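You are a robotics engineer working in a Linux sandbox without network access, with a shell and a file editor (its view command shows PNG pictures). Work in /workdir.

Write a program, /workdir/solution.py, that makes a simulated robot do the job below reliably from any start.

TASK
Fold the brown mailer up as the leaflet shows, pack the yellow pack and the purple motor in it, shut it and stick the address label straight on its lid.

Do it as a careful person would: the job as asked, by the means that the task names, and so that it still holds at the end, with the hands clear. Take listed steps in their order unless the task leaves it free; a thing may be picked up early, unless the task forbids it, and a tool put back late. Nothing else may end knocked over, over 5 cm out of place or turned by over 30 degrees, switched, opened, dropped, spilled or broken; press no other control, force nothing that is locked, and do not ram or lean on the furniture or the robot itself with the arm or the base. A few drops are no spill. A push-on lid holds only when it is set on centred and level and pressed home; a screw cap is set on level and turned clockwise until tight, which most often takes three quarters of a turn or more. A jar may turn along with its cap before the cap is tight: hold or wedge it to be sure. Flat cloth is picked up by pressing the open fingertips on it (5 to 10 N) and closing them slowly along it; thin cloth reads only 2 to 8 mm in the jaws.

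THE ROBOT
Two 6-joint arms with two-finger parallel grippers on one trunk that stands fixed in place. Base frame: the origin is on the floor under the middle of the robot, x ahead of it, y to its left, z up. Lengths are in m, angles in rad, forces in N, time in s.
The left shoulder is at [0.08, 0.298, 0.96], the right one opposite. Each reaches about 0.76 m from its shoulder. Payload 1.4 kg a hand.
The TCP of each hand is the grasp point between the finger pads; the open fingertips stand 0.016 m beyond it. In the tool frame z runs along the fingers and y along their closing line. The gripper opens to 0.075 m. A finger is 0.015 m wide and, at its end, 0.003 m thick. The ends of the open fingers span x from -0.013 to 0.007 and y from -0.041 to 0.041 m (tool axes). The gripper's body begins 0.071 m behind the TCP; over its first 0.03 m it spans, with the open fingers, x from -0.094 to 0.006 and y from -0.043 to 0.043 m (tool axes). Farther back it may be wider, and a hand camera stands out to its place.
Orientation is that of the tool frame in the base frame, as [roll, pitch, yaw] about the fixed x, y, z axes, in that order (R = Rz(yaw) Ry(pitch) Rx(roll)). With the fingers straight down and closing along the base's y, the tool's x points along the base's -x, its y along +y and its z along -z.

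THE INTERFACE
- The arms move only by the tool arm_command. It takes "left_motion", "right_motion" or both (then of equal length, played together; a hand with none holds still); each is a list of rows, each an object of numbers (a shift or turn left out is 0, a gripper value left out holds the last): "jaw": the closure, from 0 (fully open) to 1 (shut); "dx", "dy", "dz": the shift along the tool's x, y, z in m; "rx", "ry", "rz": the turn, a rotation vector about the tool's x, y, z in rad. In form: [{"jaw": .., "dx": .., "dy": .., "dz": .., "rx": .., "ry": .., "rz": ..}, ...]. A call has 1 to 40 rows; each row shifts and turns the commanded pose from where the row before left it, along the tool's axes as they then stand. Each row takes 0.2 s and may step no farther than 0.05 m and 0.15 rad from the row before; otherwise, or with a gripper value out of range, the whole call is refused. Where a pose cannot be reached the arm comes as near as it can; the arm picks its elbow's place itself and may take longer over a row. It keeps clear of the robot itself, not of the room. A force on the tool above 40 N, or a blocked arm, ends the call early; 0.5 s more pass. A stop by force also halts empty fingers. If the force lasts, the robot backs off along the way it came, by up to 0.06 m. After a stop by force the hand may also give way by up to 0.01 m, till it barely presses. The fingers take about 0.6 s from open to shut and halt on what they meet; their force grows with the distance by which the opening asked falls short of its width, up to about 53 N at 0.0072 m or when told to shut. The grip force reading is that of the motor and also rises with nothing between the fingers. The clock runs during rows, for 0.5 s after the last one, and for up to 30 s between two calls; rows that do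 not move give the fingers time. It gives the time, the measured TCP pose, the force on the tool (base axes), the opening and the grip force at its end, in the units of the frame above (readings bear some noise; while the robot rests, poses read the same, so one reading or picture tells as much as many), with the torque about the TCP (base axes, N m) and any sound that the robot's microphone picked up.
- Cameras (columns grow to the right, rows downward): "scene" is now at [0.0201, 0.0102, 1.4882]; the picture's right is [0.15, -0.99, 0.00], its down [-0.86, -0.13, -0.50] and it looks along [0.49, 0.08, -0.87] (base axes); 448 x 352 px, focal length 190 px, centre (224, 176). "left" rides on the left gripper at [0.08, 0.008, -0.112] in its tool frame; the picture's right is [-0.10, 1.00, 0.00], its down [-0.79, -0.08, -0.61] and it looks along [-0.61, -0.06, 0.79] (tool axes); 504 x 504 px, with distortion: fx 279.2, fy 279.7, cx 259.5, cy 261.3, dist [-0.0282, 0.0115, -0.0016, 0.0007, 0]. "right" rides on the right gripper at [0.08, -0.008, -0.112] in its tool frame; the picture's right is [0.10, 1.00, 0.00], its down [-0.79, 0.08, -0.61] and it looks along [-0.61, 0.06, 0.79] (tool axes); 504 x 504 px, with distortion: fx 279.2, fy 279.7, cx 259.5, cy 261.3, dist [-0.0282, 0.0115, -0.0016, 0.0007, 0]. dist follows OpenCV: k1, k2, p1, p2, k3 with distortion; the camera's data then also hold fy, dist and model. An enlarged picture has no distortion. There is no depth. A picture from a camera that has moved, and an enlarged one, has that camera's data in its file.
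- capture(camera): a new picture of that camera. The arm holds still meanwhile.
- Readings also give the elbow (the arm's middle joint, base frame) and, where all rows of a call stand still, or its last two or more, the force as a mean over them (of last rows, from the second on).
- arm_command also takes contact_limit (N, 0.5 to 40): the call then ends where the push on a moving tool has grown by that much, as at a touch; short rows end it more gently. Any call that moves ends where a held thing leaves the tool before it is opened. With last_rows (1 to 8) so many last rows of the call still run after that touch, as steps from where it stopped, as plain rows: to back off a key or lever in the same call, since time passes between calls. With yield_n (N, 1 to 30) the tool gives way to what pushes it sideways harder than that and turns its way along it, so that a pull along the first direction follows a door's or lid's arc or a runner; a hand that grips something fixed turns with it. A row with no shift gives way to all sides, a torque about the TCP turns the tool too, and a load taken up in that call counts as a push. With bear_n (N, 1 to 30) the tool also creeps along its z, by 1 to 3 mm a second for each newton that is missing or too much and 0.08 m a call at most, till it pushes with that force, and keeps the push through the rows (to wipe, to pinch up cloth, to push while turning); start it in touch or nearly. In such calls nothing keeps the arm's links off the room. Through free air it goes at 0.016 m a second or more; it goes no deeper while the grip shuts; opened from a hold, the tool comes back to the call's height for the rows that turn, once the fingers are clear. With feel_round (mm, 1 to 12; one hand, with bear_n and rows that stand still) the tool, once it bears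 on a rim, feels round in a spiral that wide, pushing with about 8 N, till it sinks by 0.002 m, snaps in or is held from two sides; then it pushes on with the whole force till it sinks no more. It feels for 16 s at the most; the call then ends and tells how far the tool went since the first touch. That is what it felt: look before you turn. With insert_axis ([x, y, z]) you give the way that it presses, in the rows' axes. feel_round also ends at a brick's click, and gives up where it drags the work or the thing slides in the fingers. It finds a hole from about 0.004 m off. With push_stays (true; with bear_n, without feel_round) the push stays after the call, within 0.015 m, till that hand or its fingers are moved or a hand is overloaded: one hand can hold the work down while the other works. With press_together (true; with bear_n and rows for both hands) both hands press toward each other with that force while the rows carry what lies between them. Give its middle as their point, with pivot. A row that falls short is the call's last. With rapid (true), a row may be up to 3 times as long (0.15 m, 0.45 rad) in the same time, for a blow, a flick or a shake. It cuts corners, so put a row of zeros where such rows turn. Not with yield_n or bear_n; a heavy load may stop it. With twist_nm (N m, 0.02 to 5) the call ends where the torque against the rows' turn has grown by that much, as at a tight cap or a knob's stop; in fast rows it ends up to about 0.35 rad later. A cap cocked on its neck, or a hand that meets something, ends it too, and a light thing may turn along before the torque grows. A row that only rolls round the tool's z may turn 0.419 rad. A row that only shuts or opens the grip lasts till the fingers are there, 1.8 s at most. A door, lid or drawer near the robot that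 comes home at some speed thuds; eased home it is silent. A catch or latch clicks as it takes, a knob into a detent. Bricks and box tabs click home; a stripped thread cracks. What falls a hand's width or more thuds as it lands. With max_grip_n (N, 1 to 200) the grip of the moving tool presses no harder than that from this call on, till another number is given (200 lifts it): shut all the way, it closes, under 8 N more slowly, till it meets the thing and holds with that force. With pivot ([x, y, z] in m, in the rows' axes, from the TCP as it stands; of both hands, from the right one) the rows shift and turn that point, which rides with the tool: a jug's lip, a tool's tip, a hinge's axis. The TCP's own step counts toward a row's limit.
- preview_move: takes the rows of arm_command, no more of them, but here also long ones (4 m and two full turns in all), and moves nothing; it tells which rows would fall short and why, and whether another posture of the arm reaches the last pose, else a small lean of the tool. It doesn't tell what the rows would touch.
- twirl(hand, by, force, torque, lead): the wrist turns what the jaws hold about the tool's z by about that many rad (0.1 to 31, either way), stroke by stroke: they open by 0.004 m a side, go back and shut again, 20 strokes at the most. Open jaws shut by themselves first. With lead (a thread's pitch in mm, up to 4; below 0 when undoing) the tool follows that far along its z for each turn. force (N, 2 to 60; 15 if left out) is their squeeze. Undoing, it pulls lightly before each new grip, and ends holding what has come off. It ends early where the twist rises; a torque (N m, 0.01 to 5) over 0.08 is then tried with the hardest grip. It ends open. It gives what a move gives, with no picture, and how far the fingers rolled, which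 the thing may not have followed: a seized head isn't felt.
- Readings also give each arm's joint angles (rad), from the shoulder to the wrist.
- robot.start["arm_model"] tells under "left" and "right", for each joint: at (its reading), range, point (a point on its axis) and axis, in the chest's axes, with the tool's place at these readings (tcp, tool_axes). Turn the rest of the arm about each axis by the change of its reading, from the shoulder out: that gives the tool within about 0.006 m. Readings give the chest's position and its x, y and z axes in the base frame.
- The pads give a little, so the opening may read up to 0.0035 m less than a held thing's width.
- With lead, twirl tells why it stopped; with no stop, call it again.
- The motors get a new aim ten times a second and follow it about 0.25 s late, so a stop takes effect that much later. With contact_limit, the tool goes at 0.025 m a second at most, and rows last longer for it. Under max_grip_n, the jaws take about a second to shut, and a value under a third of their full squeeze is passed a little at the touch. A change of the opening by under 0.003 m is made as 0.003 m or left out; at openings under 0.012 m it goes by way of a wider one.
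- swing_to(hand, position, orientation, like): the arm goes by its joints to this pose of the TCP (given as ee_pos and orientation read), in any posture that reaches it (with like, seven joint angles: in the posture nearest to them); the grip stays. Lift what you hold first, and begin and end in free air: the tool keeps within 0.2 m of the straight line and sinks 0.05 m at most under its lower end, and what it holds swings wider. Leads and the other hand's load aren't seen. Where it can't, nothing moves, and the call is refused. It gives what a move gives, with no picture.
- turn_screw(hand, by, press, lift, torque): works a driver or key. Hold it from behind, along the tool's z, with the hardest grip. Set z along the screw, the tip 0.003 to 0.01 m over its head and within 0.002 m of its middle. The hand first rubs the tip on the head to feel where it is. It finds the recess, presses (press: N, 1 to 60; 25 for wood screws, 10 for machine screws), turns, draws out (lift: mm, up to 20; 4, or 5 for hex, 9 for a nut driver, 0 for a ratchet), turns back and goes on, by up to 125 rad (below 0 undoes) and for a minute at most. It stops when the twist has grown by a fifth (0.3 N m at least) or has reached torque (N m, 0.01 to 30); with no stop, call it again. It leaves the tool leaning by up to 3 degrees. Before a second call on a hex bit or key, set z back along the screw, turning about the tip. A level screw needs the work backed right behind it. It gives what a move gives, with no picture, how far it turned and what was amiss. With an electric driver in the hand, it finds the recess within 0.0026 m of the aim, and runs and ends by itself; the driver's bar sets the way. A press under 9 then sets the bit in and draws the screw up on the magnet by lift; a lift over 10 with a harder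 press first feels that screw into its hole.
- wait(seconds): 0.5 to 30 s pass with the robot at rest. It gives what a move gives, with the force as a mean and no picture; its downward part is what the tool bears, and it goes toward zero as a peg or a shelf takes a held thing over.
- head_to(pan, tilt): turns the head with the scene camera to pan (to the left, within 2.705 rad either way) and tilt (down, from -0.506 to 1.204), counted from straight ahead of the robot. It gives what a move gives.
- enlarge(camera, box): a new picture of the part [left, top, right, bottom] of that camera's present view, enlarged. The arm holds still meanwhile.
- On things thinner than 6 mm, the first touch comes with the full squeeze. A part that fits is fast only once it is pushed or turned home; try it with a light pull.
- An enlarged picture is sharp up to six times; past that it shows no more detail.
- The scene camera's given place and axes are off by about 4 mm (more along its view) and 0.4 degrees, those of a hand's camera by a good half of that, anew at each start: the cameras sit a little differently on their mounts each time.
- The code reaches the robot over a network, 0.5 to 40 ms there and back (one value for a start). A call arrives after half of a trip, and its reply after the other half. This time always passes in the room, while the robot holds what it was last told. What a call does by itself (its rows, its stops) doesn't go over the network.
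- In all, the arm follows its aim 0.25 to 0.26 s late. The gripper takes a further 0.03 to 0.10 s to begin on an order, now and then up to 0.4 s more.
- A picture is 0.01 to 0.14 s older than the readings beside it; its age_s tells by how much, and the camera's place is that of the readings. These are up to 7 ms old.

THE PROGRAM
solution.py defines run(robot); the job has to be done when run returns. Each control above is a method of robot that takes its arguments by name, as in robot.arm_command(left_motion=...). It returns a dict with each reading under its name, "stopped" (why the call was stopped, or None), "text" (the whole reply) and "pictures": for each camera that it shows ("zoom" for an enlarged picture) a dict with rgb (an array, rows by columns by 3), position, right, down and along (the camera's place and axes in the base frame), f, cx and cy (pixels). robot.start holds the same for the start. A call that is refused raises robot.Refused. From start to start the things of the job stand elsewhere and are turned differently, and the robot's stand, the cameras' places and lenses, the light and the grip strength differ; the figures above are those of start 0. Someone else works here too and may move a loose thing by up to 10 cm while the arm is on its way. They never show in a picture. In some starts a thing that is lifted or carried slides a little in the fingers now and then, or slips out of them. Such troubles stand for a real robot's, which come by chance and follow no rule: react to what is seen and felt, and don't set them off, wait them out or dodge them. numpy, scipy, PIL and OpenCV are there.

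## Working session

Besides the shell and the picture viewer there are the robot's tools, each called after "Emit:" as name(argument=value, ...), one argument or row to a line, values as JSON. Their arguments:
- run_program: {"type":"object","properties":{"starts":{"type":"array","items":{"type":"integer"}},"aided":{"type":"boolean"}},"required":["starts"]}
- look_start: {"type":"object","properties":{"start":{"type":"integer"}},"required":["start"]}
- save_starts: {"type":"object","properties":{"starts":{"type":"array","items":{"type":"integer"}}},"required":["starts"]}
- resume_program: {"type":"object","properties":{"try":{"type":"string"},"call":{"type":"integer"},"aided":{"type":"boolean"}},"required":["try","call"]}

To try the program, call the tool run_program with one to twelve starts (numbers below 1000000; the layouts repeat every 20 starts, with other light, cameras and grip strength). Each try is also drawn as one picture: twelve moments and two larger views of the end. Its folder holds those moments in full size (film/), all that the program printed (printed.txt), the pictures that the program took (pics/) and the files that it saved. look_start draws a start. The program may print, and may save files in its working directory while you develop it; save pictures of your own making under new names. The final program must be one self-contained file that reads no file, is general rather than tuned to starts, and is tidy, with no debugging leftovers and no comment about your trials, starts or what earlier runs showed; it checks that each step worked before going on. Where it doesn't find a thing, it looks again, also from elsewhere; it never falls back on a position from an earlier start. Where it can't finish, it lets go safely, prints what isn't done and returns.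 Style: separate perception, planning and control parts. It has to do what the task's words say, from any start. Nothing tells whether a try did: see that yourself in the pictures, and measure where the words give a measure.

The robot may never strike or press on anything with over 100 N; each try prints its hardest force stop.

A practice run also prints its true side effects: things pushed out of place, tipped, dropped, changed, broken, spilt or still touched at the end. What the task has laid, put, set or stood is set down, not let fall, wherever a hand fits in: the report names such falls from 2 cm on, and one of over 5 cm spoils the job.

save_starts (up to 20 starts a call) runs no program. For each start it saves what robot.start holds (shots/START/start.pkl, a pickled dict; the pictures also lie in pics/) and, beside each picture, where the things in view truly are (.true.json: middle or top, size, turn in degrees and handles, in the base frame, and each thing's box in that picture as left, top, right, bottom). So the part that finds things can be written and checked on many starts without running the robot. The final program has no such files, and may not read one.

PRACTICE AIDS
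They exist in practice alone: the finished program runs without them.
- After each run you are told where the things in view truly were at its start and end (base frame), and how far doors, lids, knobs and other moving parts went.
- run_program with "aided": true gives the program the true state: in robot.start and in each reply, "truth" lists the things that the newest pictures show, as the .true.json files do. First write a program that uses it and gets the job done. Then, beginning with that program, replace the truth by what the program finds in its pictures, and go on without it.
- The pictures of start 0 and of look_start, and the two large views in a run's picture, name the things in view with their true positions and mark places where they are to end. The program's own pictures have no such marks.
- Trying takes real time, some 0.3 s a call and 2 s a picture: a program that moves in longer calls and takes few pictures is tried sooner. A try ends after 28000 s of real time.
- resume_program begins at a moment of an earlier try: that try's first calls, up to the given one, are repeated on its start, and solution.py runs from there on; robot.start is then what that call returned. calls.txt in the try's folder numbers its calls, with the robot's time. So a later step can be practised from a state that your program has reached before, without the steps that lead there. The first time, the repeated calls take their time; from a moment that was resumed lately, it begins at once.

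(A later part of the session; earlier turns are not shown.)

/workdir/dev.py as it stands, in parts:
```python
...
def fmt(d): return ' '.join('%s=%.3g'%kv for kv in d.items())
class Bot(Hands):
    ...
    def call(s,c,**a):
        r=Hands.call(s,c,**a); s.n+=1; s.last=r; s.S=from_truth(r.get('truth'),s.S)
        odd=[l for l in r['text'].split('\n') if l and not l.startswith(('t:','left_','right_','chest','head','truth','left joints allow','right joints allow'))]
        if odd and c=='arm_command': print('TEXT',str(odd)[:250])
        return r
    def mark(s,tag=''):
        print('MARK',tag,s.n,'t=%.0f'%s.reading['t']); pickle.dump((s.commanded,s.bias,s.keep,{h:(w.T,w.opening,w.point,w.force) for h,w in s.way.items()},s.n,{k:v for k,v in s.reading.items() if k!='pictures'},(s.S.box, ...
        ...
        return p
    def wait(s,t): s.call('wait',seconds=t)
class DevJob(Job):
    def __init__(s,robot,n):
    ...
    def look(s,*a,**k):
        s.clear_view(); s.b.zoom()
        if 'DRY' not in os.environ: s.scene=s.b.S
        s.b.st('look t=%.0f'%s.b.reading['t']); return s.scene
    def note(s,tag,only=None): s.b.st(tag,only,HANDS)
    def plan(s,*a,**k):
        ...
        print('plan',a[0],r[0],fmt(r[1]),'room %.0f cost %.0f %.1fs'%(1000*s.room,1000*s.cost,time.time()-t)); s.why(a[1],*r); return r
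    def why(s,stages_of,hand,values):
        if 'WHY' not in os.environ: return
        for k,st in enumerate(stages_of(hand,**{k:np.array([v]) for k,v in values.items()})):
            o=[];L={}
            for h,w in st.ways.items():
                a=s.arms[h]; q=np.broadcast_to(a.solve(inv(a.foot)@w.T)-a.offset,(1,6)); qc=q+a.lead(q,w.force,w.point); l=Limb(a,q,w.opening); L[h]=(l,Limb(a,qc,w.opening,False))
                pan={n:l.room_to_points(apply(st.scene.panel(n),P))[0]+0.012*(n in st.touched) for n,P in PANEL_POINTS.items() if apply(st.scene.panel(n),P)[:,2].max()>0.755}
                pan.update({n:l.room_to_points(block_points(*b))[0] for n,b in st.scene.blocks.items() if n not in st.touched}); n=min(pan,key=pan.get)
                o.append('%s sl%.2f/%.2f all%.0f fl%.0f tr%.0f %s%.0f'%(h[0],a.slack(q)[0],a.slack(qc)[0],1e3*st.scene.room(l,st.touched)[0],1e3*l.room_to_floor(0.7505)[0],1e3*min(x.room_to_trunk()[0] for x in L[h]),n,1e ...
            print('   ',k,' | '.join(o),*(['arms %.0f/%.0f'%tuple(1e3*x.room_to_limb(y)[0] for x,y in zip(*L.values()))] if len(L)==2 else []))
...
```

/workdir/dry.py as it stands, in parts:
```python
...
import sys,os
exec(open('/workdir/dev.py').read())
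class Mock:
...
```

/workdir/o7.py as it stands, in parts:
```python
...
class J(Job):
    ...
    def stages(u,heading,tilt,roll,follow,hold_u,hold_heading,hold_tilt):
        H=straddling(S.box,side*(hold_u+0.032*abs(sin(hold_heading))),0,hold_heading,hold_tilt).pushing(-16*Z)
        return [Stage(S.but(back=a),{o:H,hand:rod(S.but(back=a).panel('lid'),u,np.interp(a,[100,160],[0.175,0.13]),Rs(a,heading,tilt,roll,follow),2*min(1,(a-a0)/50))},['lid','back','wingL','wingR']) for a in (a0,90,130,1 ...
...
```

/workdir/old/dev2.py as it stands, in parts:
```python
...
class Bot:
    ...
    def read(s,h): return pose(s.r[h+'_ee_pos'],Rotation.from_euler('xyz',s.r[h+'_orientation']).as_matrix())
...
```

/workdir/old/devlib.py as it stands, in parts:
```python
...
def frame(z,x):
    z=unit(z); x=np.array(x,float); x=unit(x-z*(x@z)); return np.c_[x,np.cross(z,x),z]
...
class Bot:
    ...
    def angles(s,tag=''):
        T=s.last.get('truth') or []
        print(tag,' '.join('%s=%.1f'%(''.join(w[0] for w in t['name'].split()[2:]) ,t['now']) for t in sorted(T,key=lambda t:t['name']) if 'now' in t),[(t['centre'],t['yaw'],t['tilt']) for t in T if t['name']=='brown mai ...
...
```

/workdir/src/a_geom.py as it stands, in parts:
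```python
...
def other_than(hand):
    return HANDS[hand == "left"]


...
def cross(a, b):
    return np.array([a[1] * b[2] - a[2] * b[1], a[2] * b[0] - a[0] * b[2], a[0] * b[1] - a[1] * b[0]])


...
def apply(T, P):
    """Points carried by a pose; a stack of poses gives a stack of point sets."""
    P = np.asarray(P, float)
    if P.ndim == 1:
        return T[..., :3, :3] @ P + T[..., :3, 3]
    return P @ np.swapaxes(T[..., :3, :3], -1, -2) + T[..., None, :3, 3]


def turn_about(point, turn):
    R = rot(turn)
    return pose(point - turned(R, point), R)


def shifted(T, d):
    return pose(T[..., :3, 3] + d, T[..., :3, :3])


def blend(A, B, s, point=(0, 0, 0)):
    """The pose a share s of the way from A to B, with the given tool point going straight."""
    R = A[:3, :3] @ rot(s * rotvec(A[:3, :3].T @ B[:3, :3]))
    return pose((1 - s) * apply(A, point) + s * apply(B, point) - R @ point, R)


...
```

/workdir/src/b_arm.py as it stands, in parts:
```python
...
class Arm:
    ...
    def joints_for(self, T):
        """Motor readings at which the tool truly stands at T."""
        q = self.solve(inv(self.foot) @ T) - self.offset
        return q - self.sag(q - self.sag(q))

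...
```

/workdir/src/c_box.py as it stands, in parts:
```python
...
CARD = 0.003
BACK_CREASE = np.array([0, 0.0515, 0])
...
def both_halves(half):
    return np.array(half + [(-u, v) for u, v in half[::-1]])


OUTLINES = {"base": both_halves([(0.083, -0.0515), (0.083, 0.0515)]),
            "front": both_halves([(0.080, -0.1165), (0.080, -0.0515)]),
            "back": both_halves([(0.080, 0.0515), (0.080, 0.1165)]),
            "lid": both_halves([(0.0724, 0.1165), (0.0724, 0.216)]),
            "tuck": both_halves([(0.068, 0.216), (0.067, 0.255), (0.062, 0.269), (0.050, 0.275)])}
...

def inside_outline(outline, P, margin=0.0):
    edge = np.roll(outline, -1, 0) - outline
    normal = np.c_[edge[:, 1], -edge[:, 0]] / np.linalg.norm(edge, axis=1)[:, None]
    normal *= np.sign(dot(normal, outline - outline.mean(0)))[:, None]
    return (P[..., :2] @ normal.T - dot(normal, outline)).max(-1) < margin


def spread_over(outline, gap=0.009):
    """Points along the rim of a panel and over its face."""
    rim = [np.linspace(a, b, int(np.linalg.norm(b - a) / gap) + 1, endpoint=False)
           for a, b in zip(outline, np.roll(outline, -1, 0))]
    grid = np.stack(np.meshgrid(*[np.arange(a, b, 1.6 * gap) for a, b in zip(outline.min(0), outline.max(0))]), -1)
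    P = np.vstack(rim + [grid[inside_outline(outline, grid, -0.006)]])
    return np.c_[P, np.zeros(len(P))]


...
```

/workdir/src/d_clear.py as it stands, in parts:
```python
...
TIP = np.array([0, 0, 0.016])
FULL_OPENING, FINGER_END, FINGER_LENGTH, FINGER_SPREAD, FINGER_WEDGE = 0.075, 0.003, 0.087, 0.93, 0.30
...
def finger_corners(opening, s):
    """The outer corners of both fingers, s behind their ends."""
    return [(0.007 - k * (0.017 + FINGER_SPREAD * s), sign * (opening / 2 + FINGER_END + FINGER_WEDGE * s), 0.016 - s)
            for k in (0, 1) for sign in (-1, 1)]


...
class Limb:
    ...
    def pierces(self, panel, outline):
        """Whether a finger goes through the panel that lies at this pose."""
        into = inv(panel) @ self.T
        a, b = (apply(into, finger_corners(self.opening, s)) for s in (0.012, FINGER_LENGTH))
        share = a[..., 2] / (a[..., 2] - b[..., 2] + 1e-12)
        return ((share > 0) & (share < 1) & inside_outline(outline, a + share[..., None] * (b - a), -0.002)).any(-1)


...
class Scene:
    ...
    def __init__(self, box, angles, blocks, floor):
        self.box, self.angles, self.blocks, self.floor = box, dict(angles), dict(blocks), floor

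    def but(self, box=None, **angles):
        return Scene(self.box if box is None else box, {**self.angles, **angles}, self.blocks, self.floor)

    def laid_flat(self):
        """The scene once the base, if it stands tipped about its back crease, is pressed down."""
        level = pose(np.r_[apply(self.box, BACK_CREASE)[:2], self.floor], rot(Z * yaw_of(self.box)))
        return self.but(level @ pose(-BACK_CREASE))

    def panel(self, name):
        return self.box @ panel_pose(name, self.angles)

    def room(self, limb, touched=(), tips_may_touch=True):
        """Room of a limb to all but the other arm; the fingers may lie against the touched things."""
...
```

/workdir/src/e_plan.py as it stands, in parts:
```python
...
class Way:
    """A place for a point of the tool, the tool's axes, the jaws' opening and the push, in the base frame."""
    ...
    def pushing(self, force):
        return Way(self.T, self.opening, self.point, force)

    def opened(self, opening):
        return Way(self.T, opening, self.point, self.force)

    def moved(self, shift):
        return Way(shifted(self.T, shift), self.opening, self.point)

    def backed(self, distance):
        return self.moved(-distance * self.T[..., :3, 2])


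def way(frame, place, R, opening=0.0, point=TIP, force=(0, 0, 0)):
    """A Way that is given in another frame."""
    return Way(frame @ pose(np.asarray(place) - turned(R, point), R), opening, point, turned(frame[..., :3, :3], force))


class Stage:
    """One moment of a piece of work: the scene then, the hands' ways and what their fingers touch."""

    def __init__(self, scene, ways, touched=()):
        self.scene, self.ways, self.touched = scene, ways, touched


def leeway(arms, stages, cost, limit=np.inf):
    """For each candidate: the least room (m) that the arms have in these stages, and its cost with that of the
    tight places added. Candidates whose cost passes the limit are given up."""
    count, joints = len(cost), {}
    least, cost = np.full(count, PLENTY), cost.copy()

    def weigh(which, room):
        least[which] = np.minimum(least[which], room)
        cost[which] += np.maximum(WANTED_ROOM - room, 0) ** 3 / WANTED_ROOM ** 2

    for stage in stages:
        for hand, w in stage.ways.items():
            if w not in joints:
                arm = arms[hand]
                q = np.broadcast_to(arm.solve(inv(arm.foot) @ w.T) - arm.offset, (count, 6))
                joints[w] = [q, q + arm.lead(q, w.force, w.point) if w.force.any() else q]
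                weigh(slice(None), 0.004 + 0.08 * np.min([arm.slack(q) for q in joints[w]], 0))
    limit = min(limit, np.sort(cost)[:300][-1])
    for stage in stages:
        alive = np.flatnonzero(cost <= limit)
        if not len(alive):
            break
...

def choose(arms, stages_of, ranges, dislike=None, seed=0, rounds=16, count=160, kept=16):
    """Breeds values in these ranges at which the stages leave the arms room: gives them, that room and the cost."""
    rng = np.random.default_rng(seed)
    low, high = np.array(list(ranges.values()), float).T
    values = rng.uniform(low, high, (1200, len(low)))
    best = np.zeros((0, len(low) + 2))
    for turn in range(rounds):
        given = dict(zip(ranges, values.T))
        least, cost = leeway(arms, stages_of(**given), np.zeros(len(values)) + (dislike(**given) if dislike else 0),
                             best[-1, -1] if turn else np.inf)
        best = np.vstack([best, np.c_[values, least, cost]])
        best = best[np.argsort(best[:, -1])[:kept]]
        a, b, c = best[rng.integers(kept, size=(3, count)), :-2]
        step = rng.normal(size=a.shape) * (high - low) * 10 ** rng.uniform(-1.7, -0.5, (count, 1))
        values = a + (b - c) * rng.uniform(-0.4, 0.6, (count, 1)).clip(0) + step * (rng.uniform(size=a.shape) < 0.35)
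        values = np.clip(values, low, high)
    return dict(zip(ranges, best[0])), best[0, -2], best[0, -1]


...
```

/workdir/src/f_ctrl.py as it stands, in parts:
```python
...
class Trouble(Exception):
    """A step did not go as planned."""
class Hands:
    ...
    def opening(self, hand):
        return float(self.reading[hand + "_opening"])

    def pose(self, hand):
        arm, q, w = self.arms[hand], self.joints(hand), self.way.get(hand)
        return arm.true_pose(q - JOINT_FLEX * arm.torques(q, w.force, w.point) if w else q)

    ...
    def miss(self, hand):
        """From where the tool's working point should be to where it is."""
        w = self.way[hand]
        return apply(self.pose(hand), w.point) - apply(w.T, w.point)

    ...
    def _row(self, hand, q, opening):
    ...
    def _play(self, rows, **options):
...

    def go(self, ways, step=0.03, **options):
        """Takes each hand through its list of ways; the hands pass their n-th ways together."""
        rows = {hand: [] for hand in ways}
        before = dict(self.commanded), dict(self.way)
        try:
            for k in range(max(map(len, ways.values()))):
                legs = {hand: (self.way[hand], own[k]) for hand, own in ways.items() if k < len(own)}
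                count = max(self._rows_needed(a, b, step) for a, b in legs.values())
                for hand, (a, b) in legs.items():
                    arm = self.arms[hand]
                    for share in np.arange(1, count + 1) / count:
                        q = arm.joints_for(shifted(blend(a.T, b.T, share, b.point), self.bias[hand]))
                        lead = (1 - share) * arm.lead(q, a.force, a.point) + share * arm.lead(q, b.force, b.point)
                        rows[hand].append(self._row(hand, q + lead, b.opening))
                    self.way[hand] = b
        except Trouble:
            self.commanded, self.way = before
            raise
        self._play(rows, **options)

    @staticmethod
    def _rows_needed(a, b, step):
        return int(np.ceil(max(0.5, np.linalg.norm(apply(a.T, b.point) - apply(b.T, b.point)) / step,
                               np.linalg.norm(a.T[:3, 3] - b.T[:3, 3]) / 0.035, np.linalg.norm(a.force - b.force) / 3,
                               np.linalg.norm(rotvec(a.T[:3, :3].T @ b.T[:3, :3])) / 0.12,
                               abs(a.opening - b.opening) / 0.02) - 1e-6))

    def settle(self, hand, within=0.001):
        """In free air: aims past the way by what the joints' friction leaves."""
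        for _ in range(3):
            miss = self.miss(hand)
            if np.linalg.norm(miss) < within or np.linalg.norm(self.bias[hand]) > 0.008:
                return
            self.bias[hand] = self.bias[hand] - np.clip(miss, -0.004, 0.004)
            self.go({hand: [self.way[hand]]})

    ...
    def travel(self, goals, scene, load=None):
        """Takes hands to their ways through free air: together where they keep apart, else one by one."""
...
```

Emit:
resume_program(
  try="043_start3",
  call=40,
  aided=true,
)

```text
start 3: the program ran to its end; ended at 188 s after 20 calls; force stops 0; side effects: motor mailer left roll is still touched; motor mailer left inner is still touched; picture: runs/044_start3/film.png
truly, at the start (base frame, m): brown mailer middle [0.415, -0.01, 0.75], turned -90.0 degrees; yellow pack middle [0.58, 0.354, 0.762], turned -41.0 degrees; brown mailer inside top [0.419, -0.01, 0.752], turned -90.0 degrees; purple motor middle [0.569, 0.187, 0.767], turned 68.0 degrees; address label middle [0.418, -0.325, 0.824], turned -90.0 degrees; brown mailer left inner wall middle [0.415, 0.177, 0.75], turned to -0.0 degrees (shut 90.0, open 0.0); brown mailer left wall top middle [0.415, 0.142, 0.75], turned to -0.0 degrees (shut 90.0, open 0.0); brown mailer right front ear middle [0.332, -0.113, 0.75], turned to -0.0 degrees (shut 90.0, open 0.0); brown mailer left front ear middle [0.332, 0.093, 0.75], turned to -0.0 degrees (shut 90.0, open 0.0); brown mailer left outer wall middle [0.415, 0.106, 0.75], turned to -0.0 degrees (shut 90.0, open 0.0); brown mailer right wall top middle [0.415, -0.162, 0.75], turned to -0.0 degrees (shut 90.0, open 0.0); brown mailer right outer wall middle [0.415, -0.126, 0.75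], turned to 0.0 degrees (shut 90.0, open 0.0); brown mailer right inner wall middle [0.415, -0.197, 0.75], turned to -0.0 degrees (shut 90.0, open 0.0); brown mailer front wall middle [0.331, -0.01, 0.75], turned to 0.0 degrees (shut 90.0, open 0.0); brown mailer left back ear middle [0.498, 0.093, 0.75], turned to 0.0 degrees (shut 90.0, open 0.0); brown mailer right back ear middle [0.498, -0.113, 0.75], turned to 0.0 degrees (shut 90.0, open 0.0)
truly, at the end (base frame, m): brown mailer middle [0.421, -0.01, 0.75], turned -90.0 degrees; yellow pack middle [0.58, 0.354, 0.762], turned -41.0 degrees; brown mailer inside top [0.425, -0.01, 0.752], turned -90.0 degrees; purple motor middle [0.569, 0.187, 0.767], turned 68.0 degrees; address label middle [0.418, -0.325, 0.824], turned -90.0 degrees; brown mailer left wall top middle [0.421, 0.142, 0.75], turned to -0.3 degrees (shut 90.0, open 0.0); brown mailer left inner wall middle [0.421, 0.177, 0.75], turned to 0.3 degrees (shut 90.0, open 0.0); brown mailer left outer wall middle [0.421, 0.106, 0.75], turned to 0.0 degrees (shut 90.0, open 0.0); brown mailer front wall middle [0.364, -0.009, 0.782], turned to 81.4 degrees (shut 90.0, open 0.0); brown mailer left front ear middle [0.364, 0.093, 0.781], turned to -2.7 degrees (shut 90.0, open 0.0); brown mailer right front ear middle [0.363, -0.112, 0.781], turned to -2.7 degrees (shut 90.0, open 0.0); brown mailer left back ear middle [0.5, 0.093, 0.764], turned to -1.4 degrees (shut 90.0, open 0.0); brown mailer right outer wall middle [0.42, -0.126, 0.75], turned to 0.0 degrees (shut 90.0, open 0.0); brown mailer right wall top middle [0.42, -0.162, 0.75], turned to 0.2 degrees (shut 90.0, open 0.0); brown mailer left lid wing middle [0.574, 0.086, 0.804], turned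 to 0.1 degrees (shut 90.0, open 0.0); parcel board middle [0.49, -0.01, 0.744], turned -90.0 degrees
truly, parts that move: brown mailer left inner wall turns from 90 (shut) to 0 (open) degrees: -0 at the start, -0 to 1.3 on the way, 0.3 at the end; brown mailer left wall top turns from 90 (shut) to 0 (open) degrees: -0 at the start, -0.9 to 2.8 on the way, -0.3 at the end; brown mailer right front ear turns from 90 (shut) to 0 (open) degrees: -0 at the start, -10.3 to -0 on the way, -2.7 at the end; brown mailer left front ear turns from 90 (shut) to 0 (open) degrees: -0 at the start, -10.3 to 0.1 on the way, -2.7 at the end; brown mailer left outer wall turns from 90 (shut) to 0 (open) degrees: -0 at the start, -0.7 to 6 on the way, 0 at the end; brown mailer right wall top turns from 90 (shut) to 0 (open) degrees: -0 at the start, -0 to 0.2 on the way, 0.2 at the end; brown mailer right outer wall turns from 90 (shut) to 0 (open) degrees: 0 at the start, 0 to 1.6 on the way, 0 at the end; brown mailer right inner wall turns from 90 (shut) to 0 (open) degrees: -0 at the start, -0 to 0.2 on the way, 0.2 at the end
a top front=132 feL=-2 feR=-2 | 420 -10 -90.0 t0 l err[-3, -1, 0] F[0, -2, 20] r err[1, 1, 1] F[-1, -2, 2]
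a rest front=76 feL=-2 feR=-2 | 420 -10 -90.0 t0 l err[-4, -2, -1] F[0, -1, 20] r err[0, 0, 0] F[-1, 1, -2]
b top front=131 feL=-2 feR=-2 | 420 -10 -90.0 t0 l err[-4, -2, -1] F[1, -1, 20] r err[2, 0, 1] F[1, -3, 3]
b dwelt front=132 feL=-2 feR=-2 | 420 -10 -90.0 t0 l err[-4, -2, -1] F[0, 0, 19] r err[1, 0, 2] F[0, -1, 2]
b rest front=76 feL=-2 feR=-2 | 420 -10 -90.0 t0 l err[-4, -2, -1] F[-1, -1, 22] r err[0, 1, -2] F[-2, 1, 0]
c top front=132 feL=-2 feR=-2 | 420 -10 -90.0 t0 l err[-4, -1, -1] F[1, -1, 20] r err[0, 0, 1] F[0, -2, 2]
c rest front=76 feL=-2 feR=-2 | 420 -10 -90.0 t0 l err[-4, -1, -1] F[0, 0, 22] r err[0, 1, -2] F[-1, 1, 0]
d top front=140 feL=-5 feR=-5 | 420 -10 -90.0 t0 l err[-4, -1, -1] F[0, -1, 21] r err[1, -2, 1] F[3, -8, 9]
d rest front=77 feL=-3 feR=-3 | 420 -10 -90.0 t0 l err[-4, -1, -1] F[0, 0, 21] r err[1, 2, 0] F[-2, 2, -2]
e top front=140 feL=-5 feR=-5 | 420 -10 -90.0 t0 l err[-4, -1, -1] F[0, 0, 20] r err[0, -1, 2] F[2, -5, 8]
e dwelt front=140 feL=-7 feR=-7 | 420 -10 -90.0 t0 l err[-4, -1, -1] F[1, 0, 20] r err[0, -1, 2] F[0, -4, 6]
e rest front=81 feL=-3 feR=-3 | 421 -10 -90.0 t0 l err[-4, -1, -1] F[1, -1, 21] r err[0, 0, -1] F[-2, 0, 0]
later front=81 | 421 -10 -90.0 t0 l err[-4, -1, -1] F[-1, 0, 21] r err[0, 0, -1] F[-1, 2, -1]
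f top front=140 feL=-5 feR=-5 | 421 -10 -90.0 t0 l err[-4, -1, -1] F[2, 0, 20] r err[1, 0, 2] F[1, -6, 8]
f rest front=81 feL=-3 feR=-3 | 421 -10 -90.0 t0 l err[-4, -1, -1] F[1, 0, 22] r err[1, 1, -1] F[-1, 1, -2]
g top front=140 feL=-5 feR=-5 | 421 -10 -90.0 t0 l err[-4, -1, -1] F[1, 1, 20] r err[2, -1, 1] F[1, -6, 9]
g rest front=81 feL=-3 feR=-3 | 421 -10 -90.0 t0 l err[-4, -1, -1] F[0, 0, 21] r err[0, 1, -2] F[-1, 0, 0]
```

```bash
cd /workdir
cp -r src old/src_044
python3 - <<'E'
s=open('src/e_plan.py').read()
a=s.index('class Stage:'); b=s.index('def leeway')
s=s[:a]+'''class Stage:
    """One moment of a piece of work: the scene then, the hands' ways and what their fingers touch.

    The hands come here in rows of `step`; with a pause (s) they rest here, and `check` tells whether all is well."""

    def __init__(self, scene, ways, touched, step=0.02, pause=None, check=None, weighed=True):
        self.scene, self.ways, self.touched = scene, ways, touched
        self.step, self.pause, self.check, self.weighed = step, pause, check, weighed


class Script:
    """The stages of a piece of work for a working and a holding hand; what is not given anew stays as it is."""

    def __init__(self, hand, scene, touched=()):
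        self.hand, self.scene, self.touched, self.ways, self.stages = hand, scene, touched, {}, []

    def add(self, work=None, hold=None, scene=None, **manner):
        given = {self.hand: work, other_than(self.hand): hold}
        self.ways = {**self.ways, **{hand: w for hand, w in given.items() if w}}
        self.scene = scene or self.scene
        self.stages.append(Stage(self.scene, self.ways, self.touched, **manner))

    def via(self, *given, **manner):
        """A stage that lies so near to others that its room need not be looked at."""
        self.add(*given, weighed=False, **manner)


'''+s[b:]
s=s.replace('''    count, joints = len(cost), {}
''','''    count, joints, stages = len(cost), {}, [stage for stage in stages if stage.weighed]
''')
s=s.replace('def choose(arms, stages_of,','def choose(arms, script_of,').replace('leeway(arms, stages_of(**given),','leeway(arms, script_of(**given).stages,').replace('at which the stages leave','at which the script leaves')
open('src/e_plan.py','w').write(s)

s=open('src/f_ctrl.py').read()
a=s.index('    def go(self'); b=s.index('    @staticmethod')
s=s[:a]+'''    def follow(self, legs, **options):
        """Takes the hands through legs, each a way for every hand that moves and the length of a row."""
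        rows = {hand: [] for hand in legs[-1][0]}
        before = dict(self.commanded), dict(self.way)
        try:
            for ways, step in legs:
                count = max(self._rows_needed(self.way[hand], w, step) for hand, w in ways.items())
                for hand in rows:
                    arm, a, b = self.arms[hand], self.way[hand], ways.get(hand, self.way[hand])
                    for share in np.arange(1, count + 1) / count:
                        q = arm.joints_for(shifted(blend(a.T, b.T, share, b.point), self.bias[hand]))
                        lead = (1 - share) * arm.lead(q, a.force, a.point) + share * arm.lead(q, b.force, b.point)
                        rows[hand].append(self._row(hand, q + lead, b.opening))
                    self.way[hand] = b
        except Trouble:
            self.commanded, self.way = before
            raise
        self._play(rows, **options)

    def go(self, hand, *ways, step=0.02, **options):
        self.follow([({hand: w}, step) for w in ways], **options)

    def wait(self, seconds):
        self.call("wait", seconds=seconds)

'''+s[b:]
s=s.replace("self.go({hand: [self.way[hand]]})","self.go(hand, self.way[hand])")
open('src/f_ctrl.py','w').write(s)

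s=open('src/c_box.py').read()
a=s.index('def inside_outline'); b=s.index('def spread_over')
s=s[:a]+'''def beyond(outline, P):
    """How far points lie outside a convex outline; inside it, less than zero."""
    edge = np.roll(outline, -1, 0) - outline
    normal = np.c_[edge[:, 1], -edge[:, 0]] / np.linalg.norm(edge, axis=1)[:, None]
    normal *= np.sign(dot(normal, outline - outline.mean(0)))[:, None]
    return (P[..., :2] @ normal.T - dot(normal, outline)).max(-1)


'''+s[b:]
s=s.replace("inside_outline(outline, grid, -0.006)","beyond(outline, grid) < -0.006")
open('src/c_box.py','w').write(s)
s=open('src/d_clear.py').read()
s=s.replace("inside_outline(outline, a + share[..., None] * (b - a), -0.002)).any(-1)","(beyond(outline, a + share[..., None] * (b - a)) < -0.002)).any(-1)")
open('src/d_clear.py','w').write(s)
E
cat > src/g_moves.py <<'E'


# ======================================================================================
# Planning: the ways of the fingertips, in the frame of the mailer
# ======================================================================================
TIP_HALF_WIDTH = 0.007
SET_SHARE = 0.56           # of the angle at which a crease is held for some seconds, it keeps this share
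SHUT_FINGERS = np.array([p for s in np.arange(0, 0.081, 0.005) for p in finger_corners(0, s)]) - TIP
LID_AND_WINGS = both_halves([(0.126, 0.11), (0.126, 0.28)])
FRONT_AND_EARS = both_halves([(0.127, -0.1165), (0.127, -0.05)])


def tip_reach(R, direction, opening=0.0):
    """How far the fingertips stand out from their middle in a direction."""
    return TIP_HALF_WIDTH * np.abs(dot(R[..., 0], direction)) + (opening / 2 + FINGER_END) * np.abs(dot(R[..., 1], direction))


def pad(R, opening, direction):
    """The end of the pad that faces in this direction."""
    return vec(0, -np.sign(dot(R[..., 1], direction)) * opening / 2, TIP[2])


def straddling(box, u, v, heading, tilt, opening=0.06):
    """Both fingertips set on the flat card, apart, so that it can neither slide nor turn."""
    R = aim(heading, tilt, heading + 180)
    return way(box, vec(u, v, CARD / 2 + tip_reach(R, Z)), R, opening)


def scooping(box, hinge, outward, length, angle, R, opening, squeeze=0.0, lift=0.0, depth=0.0):
    """A pad against the free edge of a panel that has risen by this angle; it is carried by friction."""
    along, normal = cos(angle) * outward + sin(angle) * Z, cos(angle) * Z - sin(angle) * outward
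    point = pad(R, opening, -outward) - vec(0, 0, depth)
    height = tip_reach(R, Z) - CARD / 2
    return way(box, hinge + length * along + height[..., None] * Z, R, opening, point, lift * normal - squeeze * along)


def sweeping(frame, outline, u, v, R, push=0.0):
    """Shut fingers with the axes R (base frame) against the outer face of a panel that lies at this frame."""
    R = frame[:3, :3].T @ R
    P = vec(u, v, 0)[..., None, :] + SHUT_FINGERS @ np.swapaxes(R, -1, -2)
    off = (P[..., 2] - np.maximum(beyond(outline, P), 0)).max(-1) + CARD / 2
    return way(frame, vec(u, v, -off), R, force=push * Z)


def pinching(frame, place, heading, flip, opening=0.0):
    """The jaws round a panel that lies at this frame, the fingers pointing along `heading` in its plane."""
    z = vec(cos(heading), sin(heading), 0)
    y = (np.sign(flip) + 0 * heading)[..., None] * Z
    return way(frame, place, np.stack([np.cross(y, z), y, z], -1), opening)


def leaning(across, lean, flip):
    """Tool axes with the jaws closing along u: the tips swung toward +u by `across`, and toward +v by `lean`."""
    return rot(vec(0, -rad(across), 0)) @ aim(90, lean, 90 * np.sign(flip))


def between(first, last, share):
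    return [a + share * (b - a) for a, b in zip(first, last)]
E
cat > src/h_job.py <<'E'


# ======================================================================================
# The job, step by step
# ======================================================================================
class Job:
    def plan(self, what, script_of, ranges_of, dislike=None, hands=HANDS):
        """The script for a piece of work, with the working hand and the values that leave the most room."""
        found = {hand: choose(self.arms, lambda **values: script_of(hand, **values), ranges_of(hand), dislike, self.attempt)
                 for hand in hands}
        hand = min(found, key=lambda hand: found[hand][2])
        values, self.room, self.cost = found[hand]
        self.best = hand, values
        if self.room < -0.002:
            raise Trouble("no room to " + what)
        return script_of(hand, **values)

    def perform(self, script):
        self.hands.travel(script.stages[0].ways, self.scene)
        legs = []
        for stage in script.stages[1:]:
            legs.append((stage.ways, stage.step))
            if stage.pause is not None or stage is script.stages[-1]:
                self.hands.follow(legs)
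                legs, self.scene = [], stage.scene
                if stage.pause:
                    self.hands.wait(stage.pause)
                self.note(script.stages.index(stage))
                if stage.check:
                    stage.check()

    def home_bearing(self, hand):
        """The direction from the mailer to an arm's foot, in the mailer's frame."""
        u, v, _ = apply(inv(self.scene.box), self.arms[hand].base)
        return np.degrees(np.arctan2(v, u))

    def stance(self, hand, prefix="", tilt=(0, 48)):
        """Ranges of heading, tilt and roll that suit an arm."""
        home = self.home_bearing(hand)
        return {prefix + "heading": (home + 50, home + 310), prefix + "tilt": tilt, prefix + "roll": (home - 125, home + 125)}

    def pin(self, hand, tilt=(-35, 48)):
        """Ranges of heading and tilt for the hand that holds the card down while this one works."""
        home = self.home_bearing(other_than(hand))
        return {"hold_heading": (home + 55, home + 305), "hold_tilt": tilt}

    def resting(self, hand):
        y = np.clip(self.scene.box[1, 3] + self.arms[hand].side * 0.33, -0.48, 0.52)
        return Way(pose([0.3, y, self.scene.floor + 0.19], DOWN), 0.02)

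    def clear_view(self):
        away = [hand for hand in HANDS if np.linalg.norm(self.hands.pose(hand)[:3, 3] - self.resting(hand).T[:3, 3]) > 0.04]
        if away:
            self.hands.travel({hand: self.resting(hand) for hand in away}, self.scene)

    def caught(self, hand, direction):
        """A check that a finger has not run on in the direction in which it pushes."""
        def check():
            if self.hands.miss(hand) @ direction > 0.014:
                raise Trouble("the edge slipped off the finger")
        return check

    # ---- front and back wall ---------------------------------------------------------
    def raise_front(self, scooped=36, top=80):
        """Pins the back wall, scoops the front edge up and takes it in the jaws; then bends the back crease and the
        front one far enough for a finger to get under the walls."""
        scene = self.scene.laid_flat()
        box, forward, start = scene.box, scene.box[:3, 1], max(scene.angles["back"], 0)
        tipped = lambda angle, **angles: scene.but(box @ turn_about(BACK_CREASE, -X * rad(angle)), back=angle, **angles)
        low, rest = 10, 38

        def script_of(hand, scoop_u, scoop_flip, u, flip, slant, skew, hold_u, hold_v, hold_heading, hold_tilt):
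            def scoop(angle, load=1.0):
                return scooping(box, BACK_CREASE + vec(scoop_u, 0, 0), -Y, 0.168, angle, aim(90, 6, 90 + 90 * np.sign(scoop_flip)),
                                0.024, load * 5.5, load * min(angle / 8, 1.4))

            def fold(tip, angle, force=(0, 0, 0)):
                then = tipped(tip, front=angle)
                return pinching(then.panel("front"), place, 90 + skew, flip).pushing(then.box[:3, :3] @ force), None, then

            place = vec(u, -0.094, 0)
            grip = pinching(tipped(low).box @ turn_about(place, vec(-rad(slant), 0, 0)), place, 90 + skew, flip, 0.05)
            hold = straddling(box, hold_u, hold_v + 0.032 * abs(cos(hold_heading)), hold_heading, hold_tilt)
            before = scoop(0, 0).moved(-0.009 * forward)
            s = Script(hand, tipped(start), ["front", "front_earL", "front_earR"])
            s.via(before.moved(0.025 * Z), hold.moved(0.025 * Z))
            s.via(before.moved(0.002 * Z), hold.moved(0.003 * Z), step=0.012)
            s.via(before.pushing(-3 * Z), hold.pushing(-16 * Z), pause=0)
            s.via(scoop(0, 0).pushing(forward - 5 * Z), step=0.004)
            s.via(scoop(0).pushing(5.5 * forward - 6 * Z), hold.pushing(-16 * Z - 2 * forward), pause=0)
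            s.add(scoop(0))
            for angle in (1, 4, 10, 20):
                s.via(scoop(angle), step=0.009)
            s.add(scoop(scooped), None, tipped(scooped), step=0.009, pause=0, check=self.caught(hand, forward))
            s.via(scoop(22, 0.5), hold.pushing(-16 * Z), step=0.03)
            s.via(scoop(low, 0.1), None, tipped(low), step=0.03)
            s.via(scoop(low, 0).moved(-0.008 * forward))
            s.add(grip.backed(0.03), step=0.03)
            s.add(grip, pause=0)
            s.via(fold(14, 42)[0].opened(0.018), step=0.01)
            s.add(*fold(14, 42), pause=0.5)
            s.via(*fold(35, 28, 2.4 * Z), step=0.03)
            s.via(*fold(55, 20, 2.4 * Z), step=0.03)
            s.add(*fold(top, 16, 2.4 * Z), step=0.03, pause=6)
            s.via(*fold(55, 22), step=0.03)
            s.via(fold(rest, 35)[0], hold, step=0.03)
            s.via(fold(rest * 0.5, 50)[0], hold.backed(0.04), step=0.03)
            s.ways = {hand: s.ways[hand]}
            for angle in (70, 92):
                then = scene.but(back=rest, front=angle)
                s.add(pinching(then.panel("front"), place, 90 + skew, flip).pushing(-3 * Z), None, then, step=0.03)
            s.stages[-1].pause = 2
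            done = pinching(scene.but(front=70).panel("front"), place, 90 + skew, flip)
            s.via(done)
            s.via(done.opened(0.05))
            s.via(done.opened(0.05).backed(0.05), None, scene.but(back=rest, front=48), step=0.03)
            return s

        self.perform(self.plan("raise the front wall", script_of, lambda hand: dict(
            scoop_u=(-0.07, 0.07), scoop_flip=(-1, 1), u=(-0.062, 0.062), flip=(-1, 1), slant=(25, 48), skew=(-45, 45),
            hold_u=(-0.06, 0.06), hold_v=(0.078, 0.108), **self.pin(hand)),
            lambda scoop_u, u, hold_u, skew, **_: 0.05 * abs(scoop_u - hold_u) + 0.01 * (abs(u) < 0.028)
            + 0.01 * (abs(scoop_u) < 0.022) + 3e-5 * abs(skew)))

    def swept(self, hand, scene, name, touched, at, angles, hold, away, dwell):
        """The script in which shut fingers bend a crease through these angles while the other hand pins the card."""
        start, top = angles[0], angles[-1]
        end = SET_SHARE * top
        s = Script(hand, scene, touched)
        s.add(at(start).backed(away), hold.moved(0.065 * Z))
        s.via(None, hold.moved(0.004 * Z), step=0.015)
        s.via(None, hold.pushing(-20 * Z), pause=0)
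        s.add(at(start))
        for k, angle in enumerate(angles[1:], 1):
            load = np.clip((angle - start) / 30, 0, 1)
            s.add(at(angle, load), None, scene.but(**{name: angle}), weighed=(len(angles) - k) % 2 == 1,
                  pause=dwell if angle == top else None)
        for angle in np.linspace(top, end - 8, 5)[1:]:
            s.via(at(angle), step=0.03)
        s.add(at(end - 8).backed(away), None, scene.but(**{name: end}), step=0.03)
        s.via(None, hold)
        s.via(None, hold.backed(0.05), step=0.03)
        return s

    def pinned_aside(self, box, hand, hold_u, hold_heading, hold_tilt):
        """The hold on the flat side flap across from the working hand."""
        return straddling(box, self.arms[hand].side * (hold_u + 0.038 * abs(sin(hold_heading))), 0, hold_heading, hold_tilt, 0.072)

    def crease_back(self, top=143):
        """Bends the back wall right over by the lid, so that it springs back to upright."""
        scene = self.scene.laid_flat()
        start = scene.angles["back"] - 4

        def script_of(hand, first_u, last_u, heading, tilt, roll, follow, **hold):
            def at(angle, load=0.0):
                R = scene.box[:3, :3] @ rot(X * rad(follow * (angle - top))[..., None]) @ aim(heading, tilt, roll)
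                u = first_u + (last_u - first_u) * np.interp(angle, [start, 100], [0, 1])
                v = np.interp(angle, [100, 140], [0.175, 0.14])
                return sweeping(scene.but(back=angle).panel("lid"), LID_AND_WINGS, -self.arms[hand].side * u, v, R,
                                load * 0.22 / (v - 0.0515))
            return self.swept(hand, scene, "back", ["lid", "back", "wingL", "wingR"], at, np.linspace(start, top, 7),
                              self.pinned_aside(scene.box, hand, **hold), 0.07, 12)

        self.perform(self.plan("fold the back wall", script_of, lambda hand: dict(
            first_u=(0.05, 0.095), last_u=(0.04, 0.062), follow=(0, 0.5), hold_u=(0.1, 0.15),
            **self.stance(hand, tilt=(30, 70)), **self.pin(hand, (-20, 30))),
            lambda first_u, hold_u, hold_heading, hold_tilt, **_:
            0.2 * first_u + 0.05 * hold_u + 0.003 * abs(sin(hold_heading)) + 1e-4 * abs(hold_tilt)))

    def crease_front(self, top=144):
        """Bends the front wall right over, so that it springs back to upright."""
        scene = self.scene.laid_flat()

        def script_of(hand, u, heading, tilt, roll, follow, **hold):
            def at(angle, load=0.0):
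                R = scene.box[:3, :3] @ rot(-X * rad(follow * (angle - top))[..., None]) @ aim(heading, tilt, roll)
                return sweeping(scene.but(front=angle).panel("front"), FRONT_AND_EARS, -self.arms[hand].side * u, -0.103, R,
                                load * np.interp(angle, [125, top], [3.8, 7]))
            return self.swept(hand, scene, "front", ["front"], at, np.linspace(scene.angles["front"] - 4, top, 7),
                              self.pinned_aside(scene.box, hand, **hold), 0.04, 12)

        self.perform(self.plan("fold the front wall", script_of, lambda hand: dict(
            u=(0.022, 0.065), follow=(0, 0.4), hold_u=(0.1, 0.15), **self.stance(hand, tilt=(10, 55)), **self.pin(hand, (-20, 30))),
            lambda u, heading, tilt, hold_heading, hold_tilt, **_: 0.06 * u + 3e-4 * np.maximum(30 - tilt * sin(heading), 0)
            + 0.003 * abs(sin(hold_heading)) + 1e-4 * abs(hold_tilt)))

    # ---- ears and side walls ---------------------------------------------------------
    def fold_ear(self, wall, tag, top=152):
        """Pushes an ear in until it nearly lies on its wall, so that it springs back to square."""
        scene, name = self.scene.laid_flat(), wall + "_ear" + tag
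        side, end = 1 if tag == "R" else -1, 1 if wall == "back" else -1
        start = scene.angles[name] - 10

        def script_of(hand, heading, tilt, roll, last_heading, last_tilt, last_roll, hold_u, hold_heading, hold_tilt):
            def at(angle, load=0.0):
                stance = between((heading, tilt, roll), (last_heading, last_tilt, last_roll), np.interp(angle, [0, top], [0, 1]))
                return sweeping(scene.but(**{name: angle}).panel(name), OUTLINES[name], side * 0.113, end * 0.07,
                                scene.box[:3, :3] @ aim(*stance), load * 2.3)
            hold = straddling(scene.box, -side * hold_u, 0, hold_heading, hold_tilt, 0.05)
            return self.swept(hand, scene, name, [name], at, np.linspace(start, top, 7), hold, 0.06, 3)

        self.perform(self.plan("fold the " + name, script_of, lambda hand: dict(
            hold_u=(0.11, 0.17), **self.stance(hand), **self.stance(hand, "last_"), **self.pin(hand, (-20, 30))),
            lambda heading, roll, last_heading, last_roll, tilt, last_tilt, hold_tilt, **_:
            2e-5 * (abs(heading - last_heading) + abs(roll - last_roll) + tilt + last_tilt) + 1e-4 * abs(hold_tilt)))
E
python3 - <<'E'
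s=open('/workdir/dev.py').read()
a=s.index('    def note(s,tag')
s=s[:a]+'''    def note(s,tag,only=None): s.b.st(tag,only or s.watch,HANDS)
    watch=None
    def plan(s,*a,**k):
        t=time.time()
        try: r=Job.plan(s,*a,**k)
        except Trouble:
            print('NO PLAN',a[0],s.best[0],fmt(s.best[1]),s.room); s.why(a[1],*s.best); raise
        print('plan',a[0],s.best[0],fmt(s.best[1]),'room %.0f cost %.0f %.1fs'%(1000*s.room,1000*s.cost,time.time()-t)); s.why(a[1],*s.best)
        if s.slow:
            for st in r.stages:
                if st.weighed and st.pause is None: st.pause=0
        return r
    slow=False
    def attempt_step(s,f,*a,tries=3,**k):
        for n in range(tries):
            try: f(*a,**k); return s.look()
            except Trouble as e:
                print('TROUBLE',e); s.attempt+=1; s.back_off(); s.look()
        raise Trouble('gave up')
    def back_off(s):
        H=s.hands; W={h:Way(H.pose(h),max(H.way[h].opening,0.03 if H.opening(h)>0.0015 else 0)) for h in HANDS}
        H.follow([(W,0.02)]); H.follow([({h:w.backed(0.04) for h,w in W.items() if w.T[2,3]<0.9},0.02)] if any(w.T[2,3]<0.9 for w in W.values()) else [(W,0.02)])
'''+s[s.index('    def why(s'):]
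s=s.replace("for k,st in enumerate(stages_of(hand,**{k:np.array([v]) for k,v in values.items()})):\n","for k,st in enumerate(stages_of(hand,**{k:np.array([v]) for k,v in values.items()}).stages):\n            if not st.weighed: continue\n")
s=s.replace("    def wait(s,t): s.call('wait',seconds=t)\n","")
open('/workdir/dev.py','w').write(s)
E
cat > solution.py <<'E'
exec(open('/workdir/dev.py').read())
def run(robot):
    j=DevJob(robot,3); j.look(); j.watch='front back'
    j.attempt_step(j.raise_front); j.b.mark(); j.slow=True; j.watch='front back lid wing* outer*'
    j.attempt_step(j.crease_back,tries=1); j.b.mark(); j.slow=False
    j.attempt_step(j.crease_front,tries=1); j.b.mark()
    if 'DRY' in os.environ:
        for w in ('front','back'):
            for t in 'RL': j.attempt_step(j.fold_ear,w,t,tries=1)
E
WHY=1 python3 dry.py 3
```

```text
Traceback (most recent call last):
  File "/workdir/dry.py", line 30, in <module>
    runpy.run_path('/workdir/solution.py')['run'](m); print('dry ok t=%.0f'%m.r['t'])
    ~~~~~~~~~~~~~~~~~~~~~~~~~~~~~~~~~~~~~~~~~~~~~^^^
  File "/workdir/solution.py", line 4, in run
    j.attempt_step(j.raise_front); j.b.mark(); j.slow=True; j.watch='front back lid wing* outer*'
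    ~~~~~~~~~~~~~~^^^^^^^^^^^^^^^
  File "<string>", line 80, in attempt_step
  File "/workdir/src/h_job.py", line 68, in raise_front
    box, forward, start = scene.box, scene.box[:3, 1], max(scene.angles["back"], 0)
                                                           ~~~~~~~~~~~~^^^^^^^^
KeyError: 'back'
```

```bash
cd /workdir && python3 - <<'E'
s=open('src/d_clear.py').read()
s=s.replace("self.box, self.angles, self.blocks, self.floor = box, dict(angles), dict(blocks), floor","self.box, self.blocks, self.floor = box, dict(blocks), floor\n        self.angles = {**dict.fromkeys(HINGES, 0.0), **angles}")
open('src/d_clear.py','w').write(s)
s=open('src/f_ctrl.py').read()
s=s.replace("rows = {hand: [] for hand in legs[-1][0]}","rows = {hand: [] for ways, _ in legs for hand in ways}")
open('src/f_ctrl.py','w').write(s)
E
WHY=1 python3 dry.py 3
```

```text
plan raise the front wall left scoop_u=-0.0698 scoop_flip=0.146 u=-0.062 flip=0.352 slant=45.2 skew=-13.4 hold_u=0.0156 hold_v=0.106 hold_heading=181 hold_tilt=44.5 room 16 cost 5 3.7s
    5 l sl0.76/0.75 all19 fl19 tr84 motor169 | r sl0.47/0.54 all19 fl19 tr265 feeder64 arms 103/49
    10 l sl0.63/0.63 all26 fl117 tr137 front26 | r sl0.47/0.54 all19 fl19 tr265 base46 arms 40/16
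    14 l sl0.33/0.33 all31 fl52 tr25 front73 | r sl0.47/0.53 all19 fl19 tr278 base46 arms 38/54
    15 l sl0.36/0.36 all28 fl28 tr29 front48 | r sl0.47/0.53 all19 fl19 tr278 base46 arms 27/34
    17 l sl0.42/0.42 all19 fl77 tr63 front19 | r sl0.47/0.53 all19 fl19 tr278 base46 arms 25/41
    20 l sl0.20/0.25 all19 fl162 tr274 front19 q[ 0.5  0.9  0.9  1.3  1.3 -1. ] | r sl0.47/0.53 all19 fl19 tr278 outerR32 arms 43/54
    24 l sl0.52/0.53 all19 fl57 tr83 front19
    25 l sl0.73/0.75 all19 fl61 tr146 front19
MARK  16 t=29
plan fold the back wall right first_u=0.05 last_u=0.0593 follow=0.174 hold_u=0.15 heading=152 tilt=54.8 roll=-118 hold_heading=158 hold_tilt=-0.441 room 13 cost 20 3.8s
    0 r sl0.36/0.36 all17 fl62 tr302 wingR17 | l sl0.61/0.61 all86 fl86 tr180 wingL106 arms 179/180
    3 r sl0.20/0.20 all14 fl15 tr309 tuck14 | l sl0.60/0.60 all21 fl21 tr153 motor54 arms 161/171
    5 r sl0.53/0.51 all15 fl105 tr257 wingR15 | l sl0.60/0.60 all21 fl21 tr153 back_earL26 arms 138/126
    7 r sl0.57/0.55 all19 fl131 tr164 wingR19 | l sl0.60/0.60 all17 fl21 tr153 back_earL17 arms 111/120
    9 r sl0.39/0.37 all13 fl74 tr65 wingR13 | l sl0.60/0.60 all21 fl21 tr153 tuck39 arms 115/95
    14 r sl0.49/0.49 all68 fl154 tr258 tuck68 | l sl0.60/0.60 all17 fl21 tr153 back_earL17 arms 174/172
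MARK  27 t=48
plan fold the front wall right u=0.0233 follow=0.0246 hold_u=0.15 heading=116 tilt=33.8 roll=-6.35 hold_heading=173 hold_tilt=-4.96 room 18 cost 2 3.9s
    0 r sl0.37/0.37 all29 fl75 tr25 front_earR94 | l sl0.37/0.37 all18 fl86 tr179 wingL18 arms 74/74
    3 r sl0.44/0.44 all38 fl42 tr40 front38 | l sl0.37/0.37 all20 fl21 tr145 wingL20 arms 66/72
    5 r sl0.50/0.49 all29 fl66 tr78 front29 | l sl0.37/0.37 all20 fl21 tr145 wingL20 arms 42/62
    7 r sl0.55/0.56 all45 fl66 tr110 front45 | l sl0.37/0.37 all20 fl21 tr145 wingL20 arms 32/53
    9 r sl0.65/0.67 all44 fl50 tr123 front44 | l sl0.37/0.37 all20 fl21 tr145 wingL20 arms 25/30
    14 r sl0.34/0.34 all64 fl96 tr60 front_earR102 | l sl0.37/0.37 all20 fl21 tr145 wingL20 arms 68/54
MARK  34 t=64
plan fold the front_earR right hold_u=0.17 heading=163 tilt=2.25 roll=-130 last_heading=170 last_tilt=44.1 last_roll=-131 hold_heading=59 hold_tilt=19.3 room 18 cost 3 4.8s
    0 r sl0.41/0.41 all67 fl87 tr73 wingR67 | l sl0.52/0.52 all45 fl87 tr121 wingL45 arms 136/129
    3 r sl0.57/0.57 all26 fl27 tr26 front_earR26 | l sl0.68/0.66 all18 fl22 tr69 wingL18 arms 132/103
    5 r sl0.68/0.67 all18 fl39 tr112 front_earR18 | l sl0.68/0.66 all18 fl22 tr69 wingL18 arms 150/107
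    7 r sl0.74/0.74 all19 fl40 tr118 wingR19 | l sl0.68/0.66 all18 fl22 tr69 wingL18 arms 133/124
    9 r sl0.58/0.55 all18 fl24 tr95 front18 | l sl0.68/0.66 all18 fl22 tr69 wingL18 arms 135/131
    14 r sl0.55/0.55 all37 fl95 tr135 feeder37 | l sl0.68/0.66 all18 fl22 tr69 wingL18 arms 150/132
plan fold the front_earL left hold_u=0.161 heading=-17.1 tilt=28.1 roll=-10.3 last_heading=-18.1 last_tilt=18 last_roll=-11 hold_heading=4.23 hold_tilt=4.2 room 18 cost 1 4.3s
    0 l sl0.52/0.52 all81 fl81 tr130 back_earL94 | r sl0.29/0.29 all27 fl87 tr190 wingR27 arms 134/137
    3 l sl0.41/0.41 all21 fl28 tr117 front_earL21 | r sl0.29/0.29 all18 fl22 tr157 feeder18 arms 115/139
    5 l sl0.45/0.44 all22 fl36 tr172 front_earL22 | r sl0.29/0.29 all18 fl22 tr157 feeder18 arms 111/127
    7 l sl0.36/0.36 all28 fl40 tr181 wingL28 | r sl0.29/0.29 all18 fl22 tr157 feeder18 arms 82/100
    9 l sl0.25/0.25 all20 fl39 tr158 wingL20 | r sl0.29/0.29 all18 fl22 tr157 feeder18 arms 47/79
    14 l sl0.47/0.47 all40 fl94 tr191 wingL40 | r sl0.29/0.29 all18 fl22 tr157 feeder18 arms 133/147
plan fold the back_earR right hold_u=0.165 heading=193 tilt=42.4 roll=-105 last_heading=85.4 last_tilt=37 last_roll=-109 hold_heading=162 hold_tilt=-6.15 room 12 cost 8 4.4s
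    0 r sl0.27/0.27 all17 fl67 tr242 feeder17 | l sl0.60/0.60 all33 fl86 tr192 wingL33 arms 176/175
    3 r sl0.46/0.46 all20 fl23 tr229 wingR20 | l sl0.60/0.60 all18 fl21 tr165 wingL18 arms 142/167
    5 r sl0.63/0.60 all12 fl39 tr141 wingR12 | l sl0.60/0.60 all18 fl21 tr165 wingL18 arms 153/147
    7 r sl0.53/0.53 all12 fl40 tr99 wingR12 | l sl0.60/0.60 all18 fl21 tr165 wingL18 arms 139/99
    9 r sl0.72/0.72 all12 fl38 tr109 lid12 | l sl0.60/0.60 all18 fl21 tr165 wingL18 arms 84/68
    14 r sl0.45/0.45 all48 fl86 tr90 feeder48 | l sl0.60/0.60 all18 fl21 tr165 wingL18 arms 150/144
plan fold the back_earL left hold_u=0.17 heading=29.9 tilt=25.7 roll=-22.5 last_heading=68.7 last_tilt=27.8 last_roll=-15.6 hold_heading=119 hold_tilt=22.1 room 8 cost 13 4.1s
    0 l sl0.67/0.67 all12 fl81 tr244 wingL12 | r sl0.47/0.47 all50 fl87 tr115 lid50 arms 149/149
    3 l sl0.62/0.62 all8 fl27 tr243 motor8 | r sl0.63/0.58 all18 fl22 tr57 feeder18 arms 121/97
    5 l sl0.54/0.54 all12 fl37 tr175 wingL12 | r sl0.63/0.58 all18 fl22 tr57 feeder18 arms 142/121
    7 l sl0.38/0.38 all14 fl41 tr157 front_earL14 | r sl0.63/0.58 all18 fl22 tr57 feeder18 arms 117/90
    9 l sl0.26/0.25 all12 fl40 tr173 front_earL12 | r sl0.63/0.58 all18 fl22 tr57 feeder18 arms 77/72
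    14 l sl0.45/0.45 all54 fl94 tr164 wingL54 | r sl0.63/0.58 all18 fl22 tr57 feeder18 arms 138/128
dry ok t=123
```

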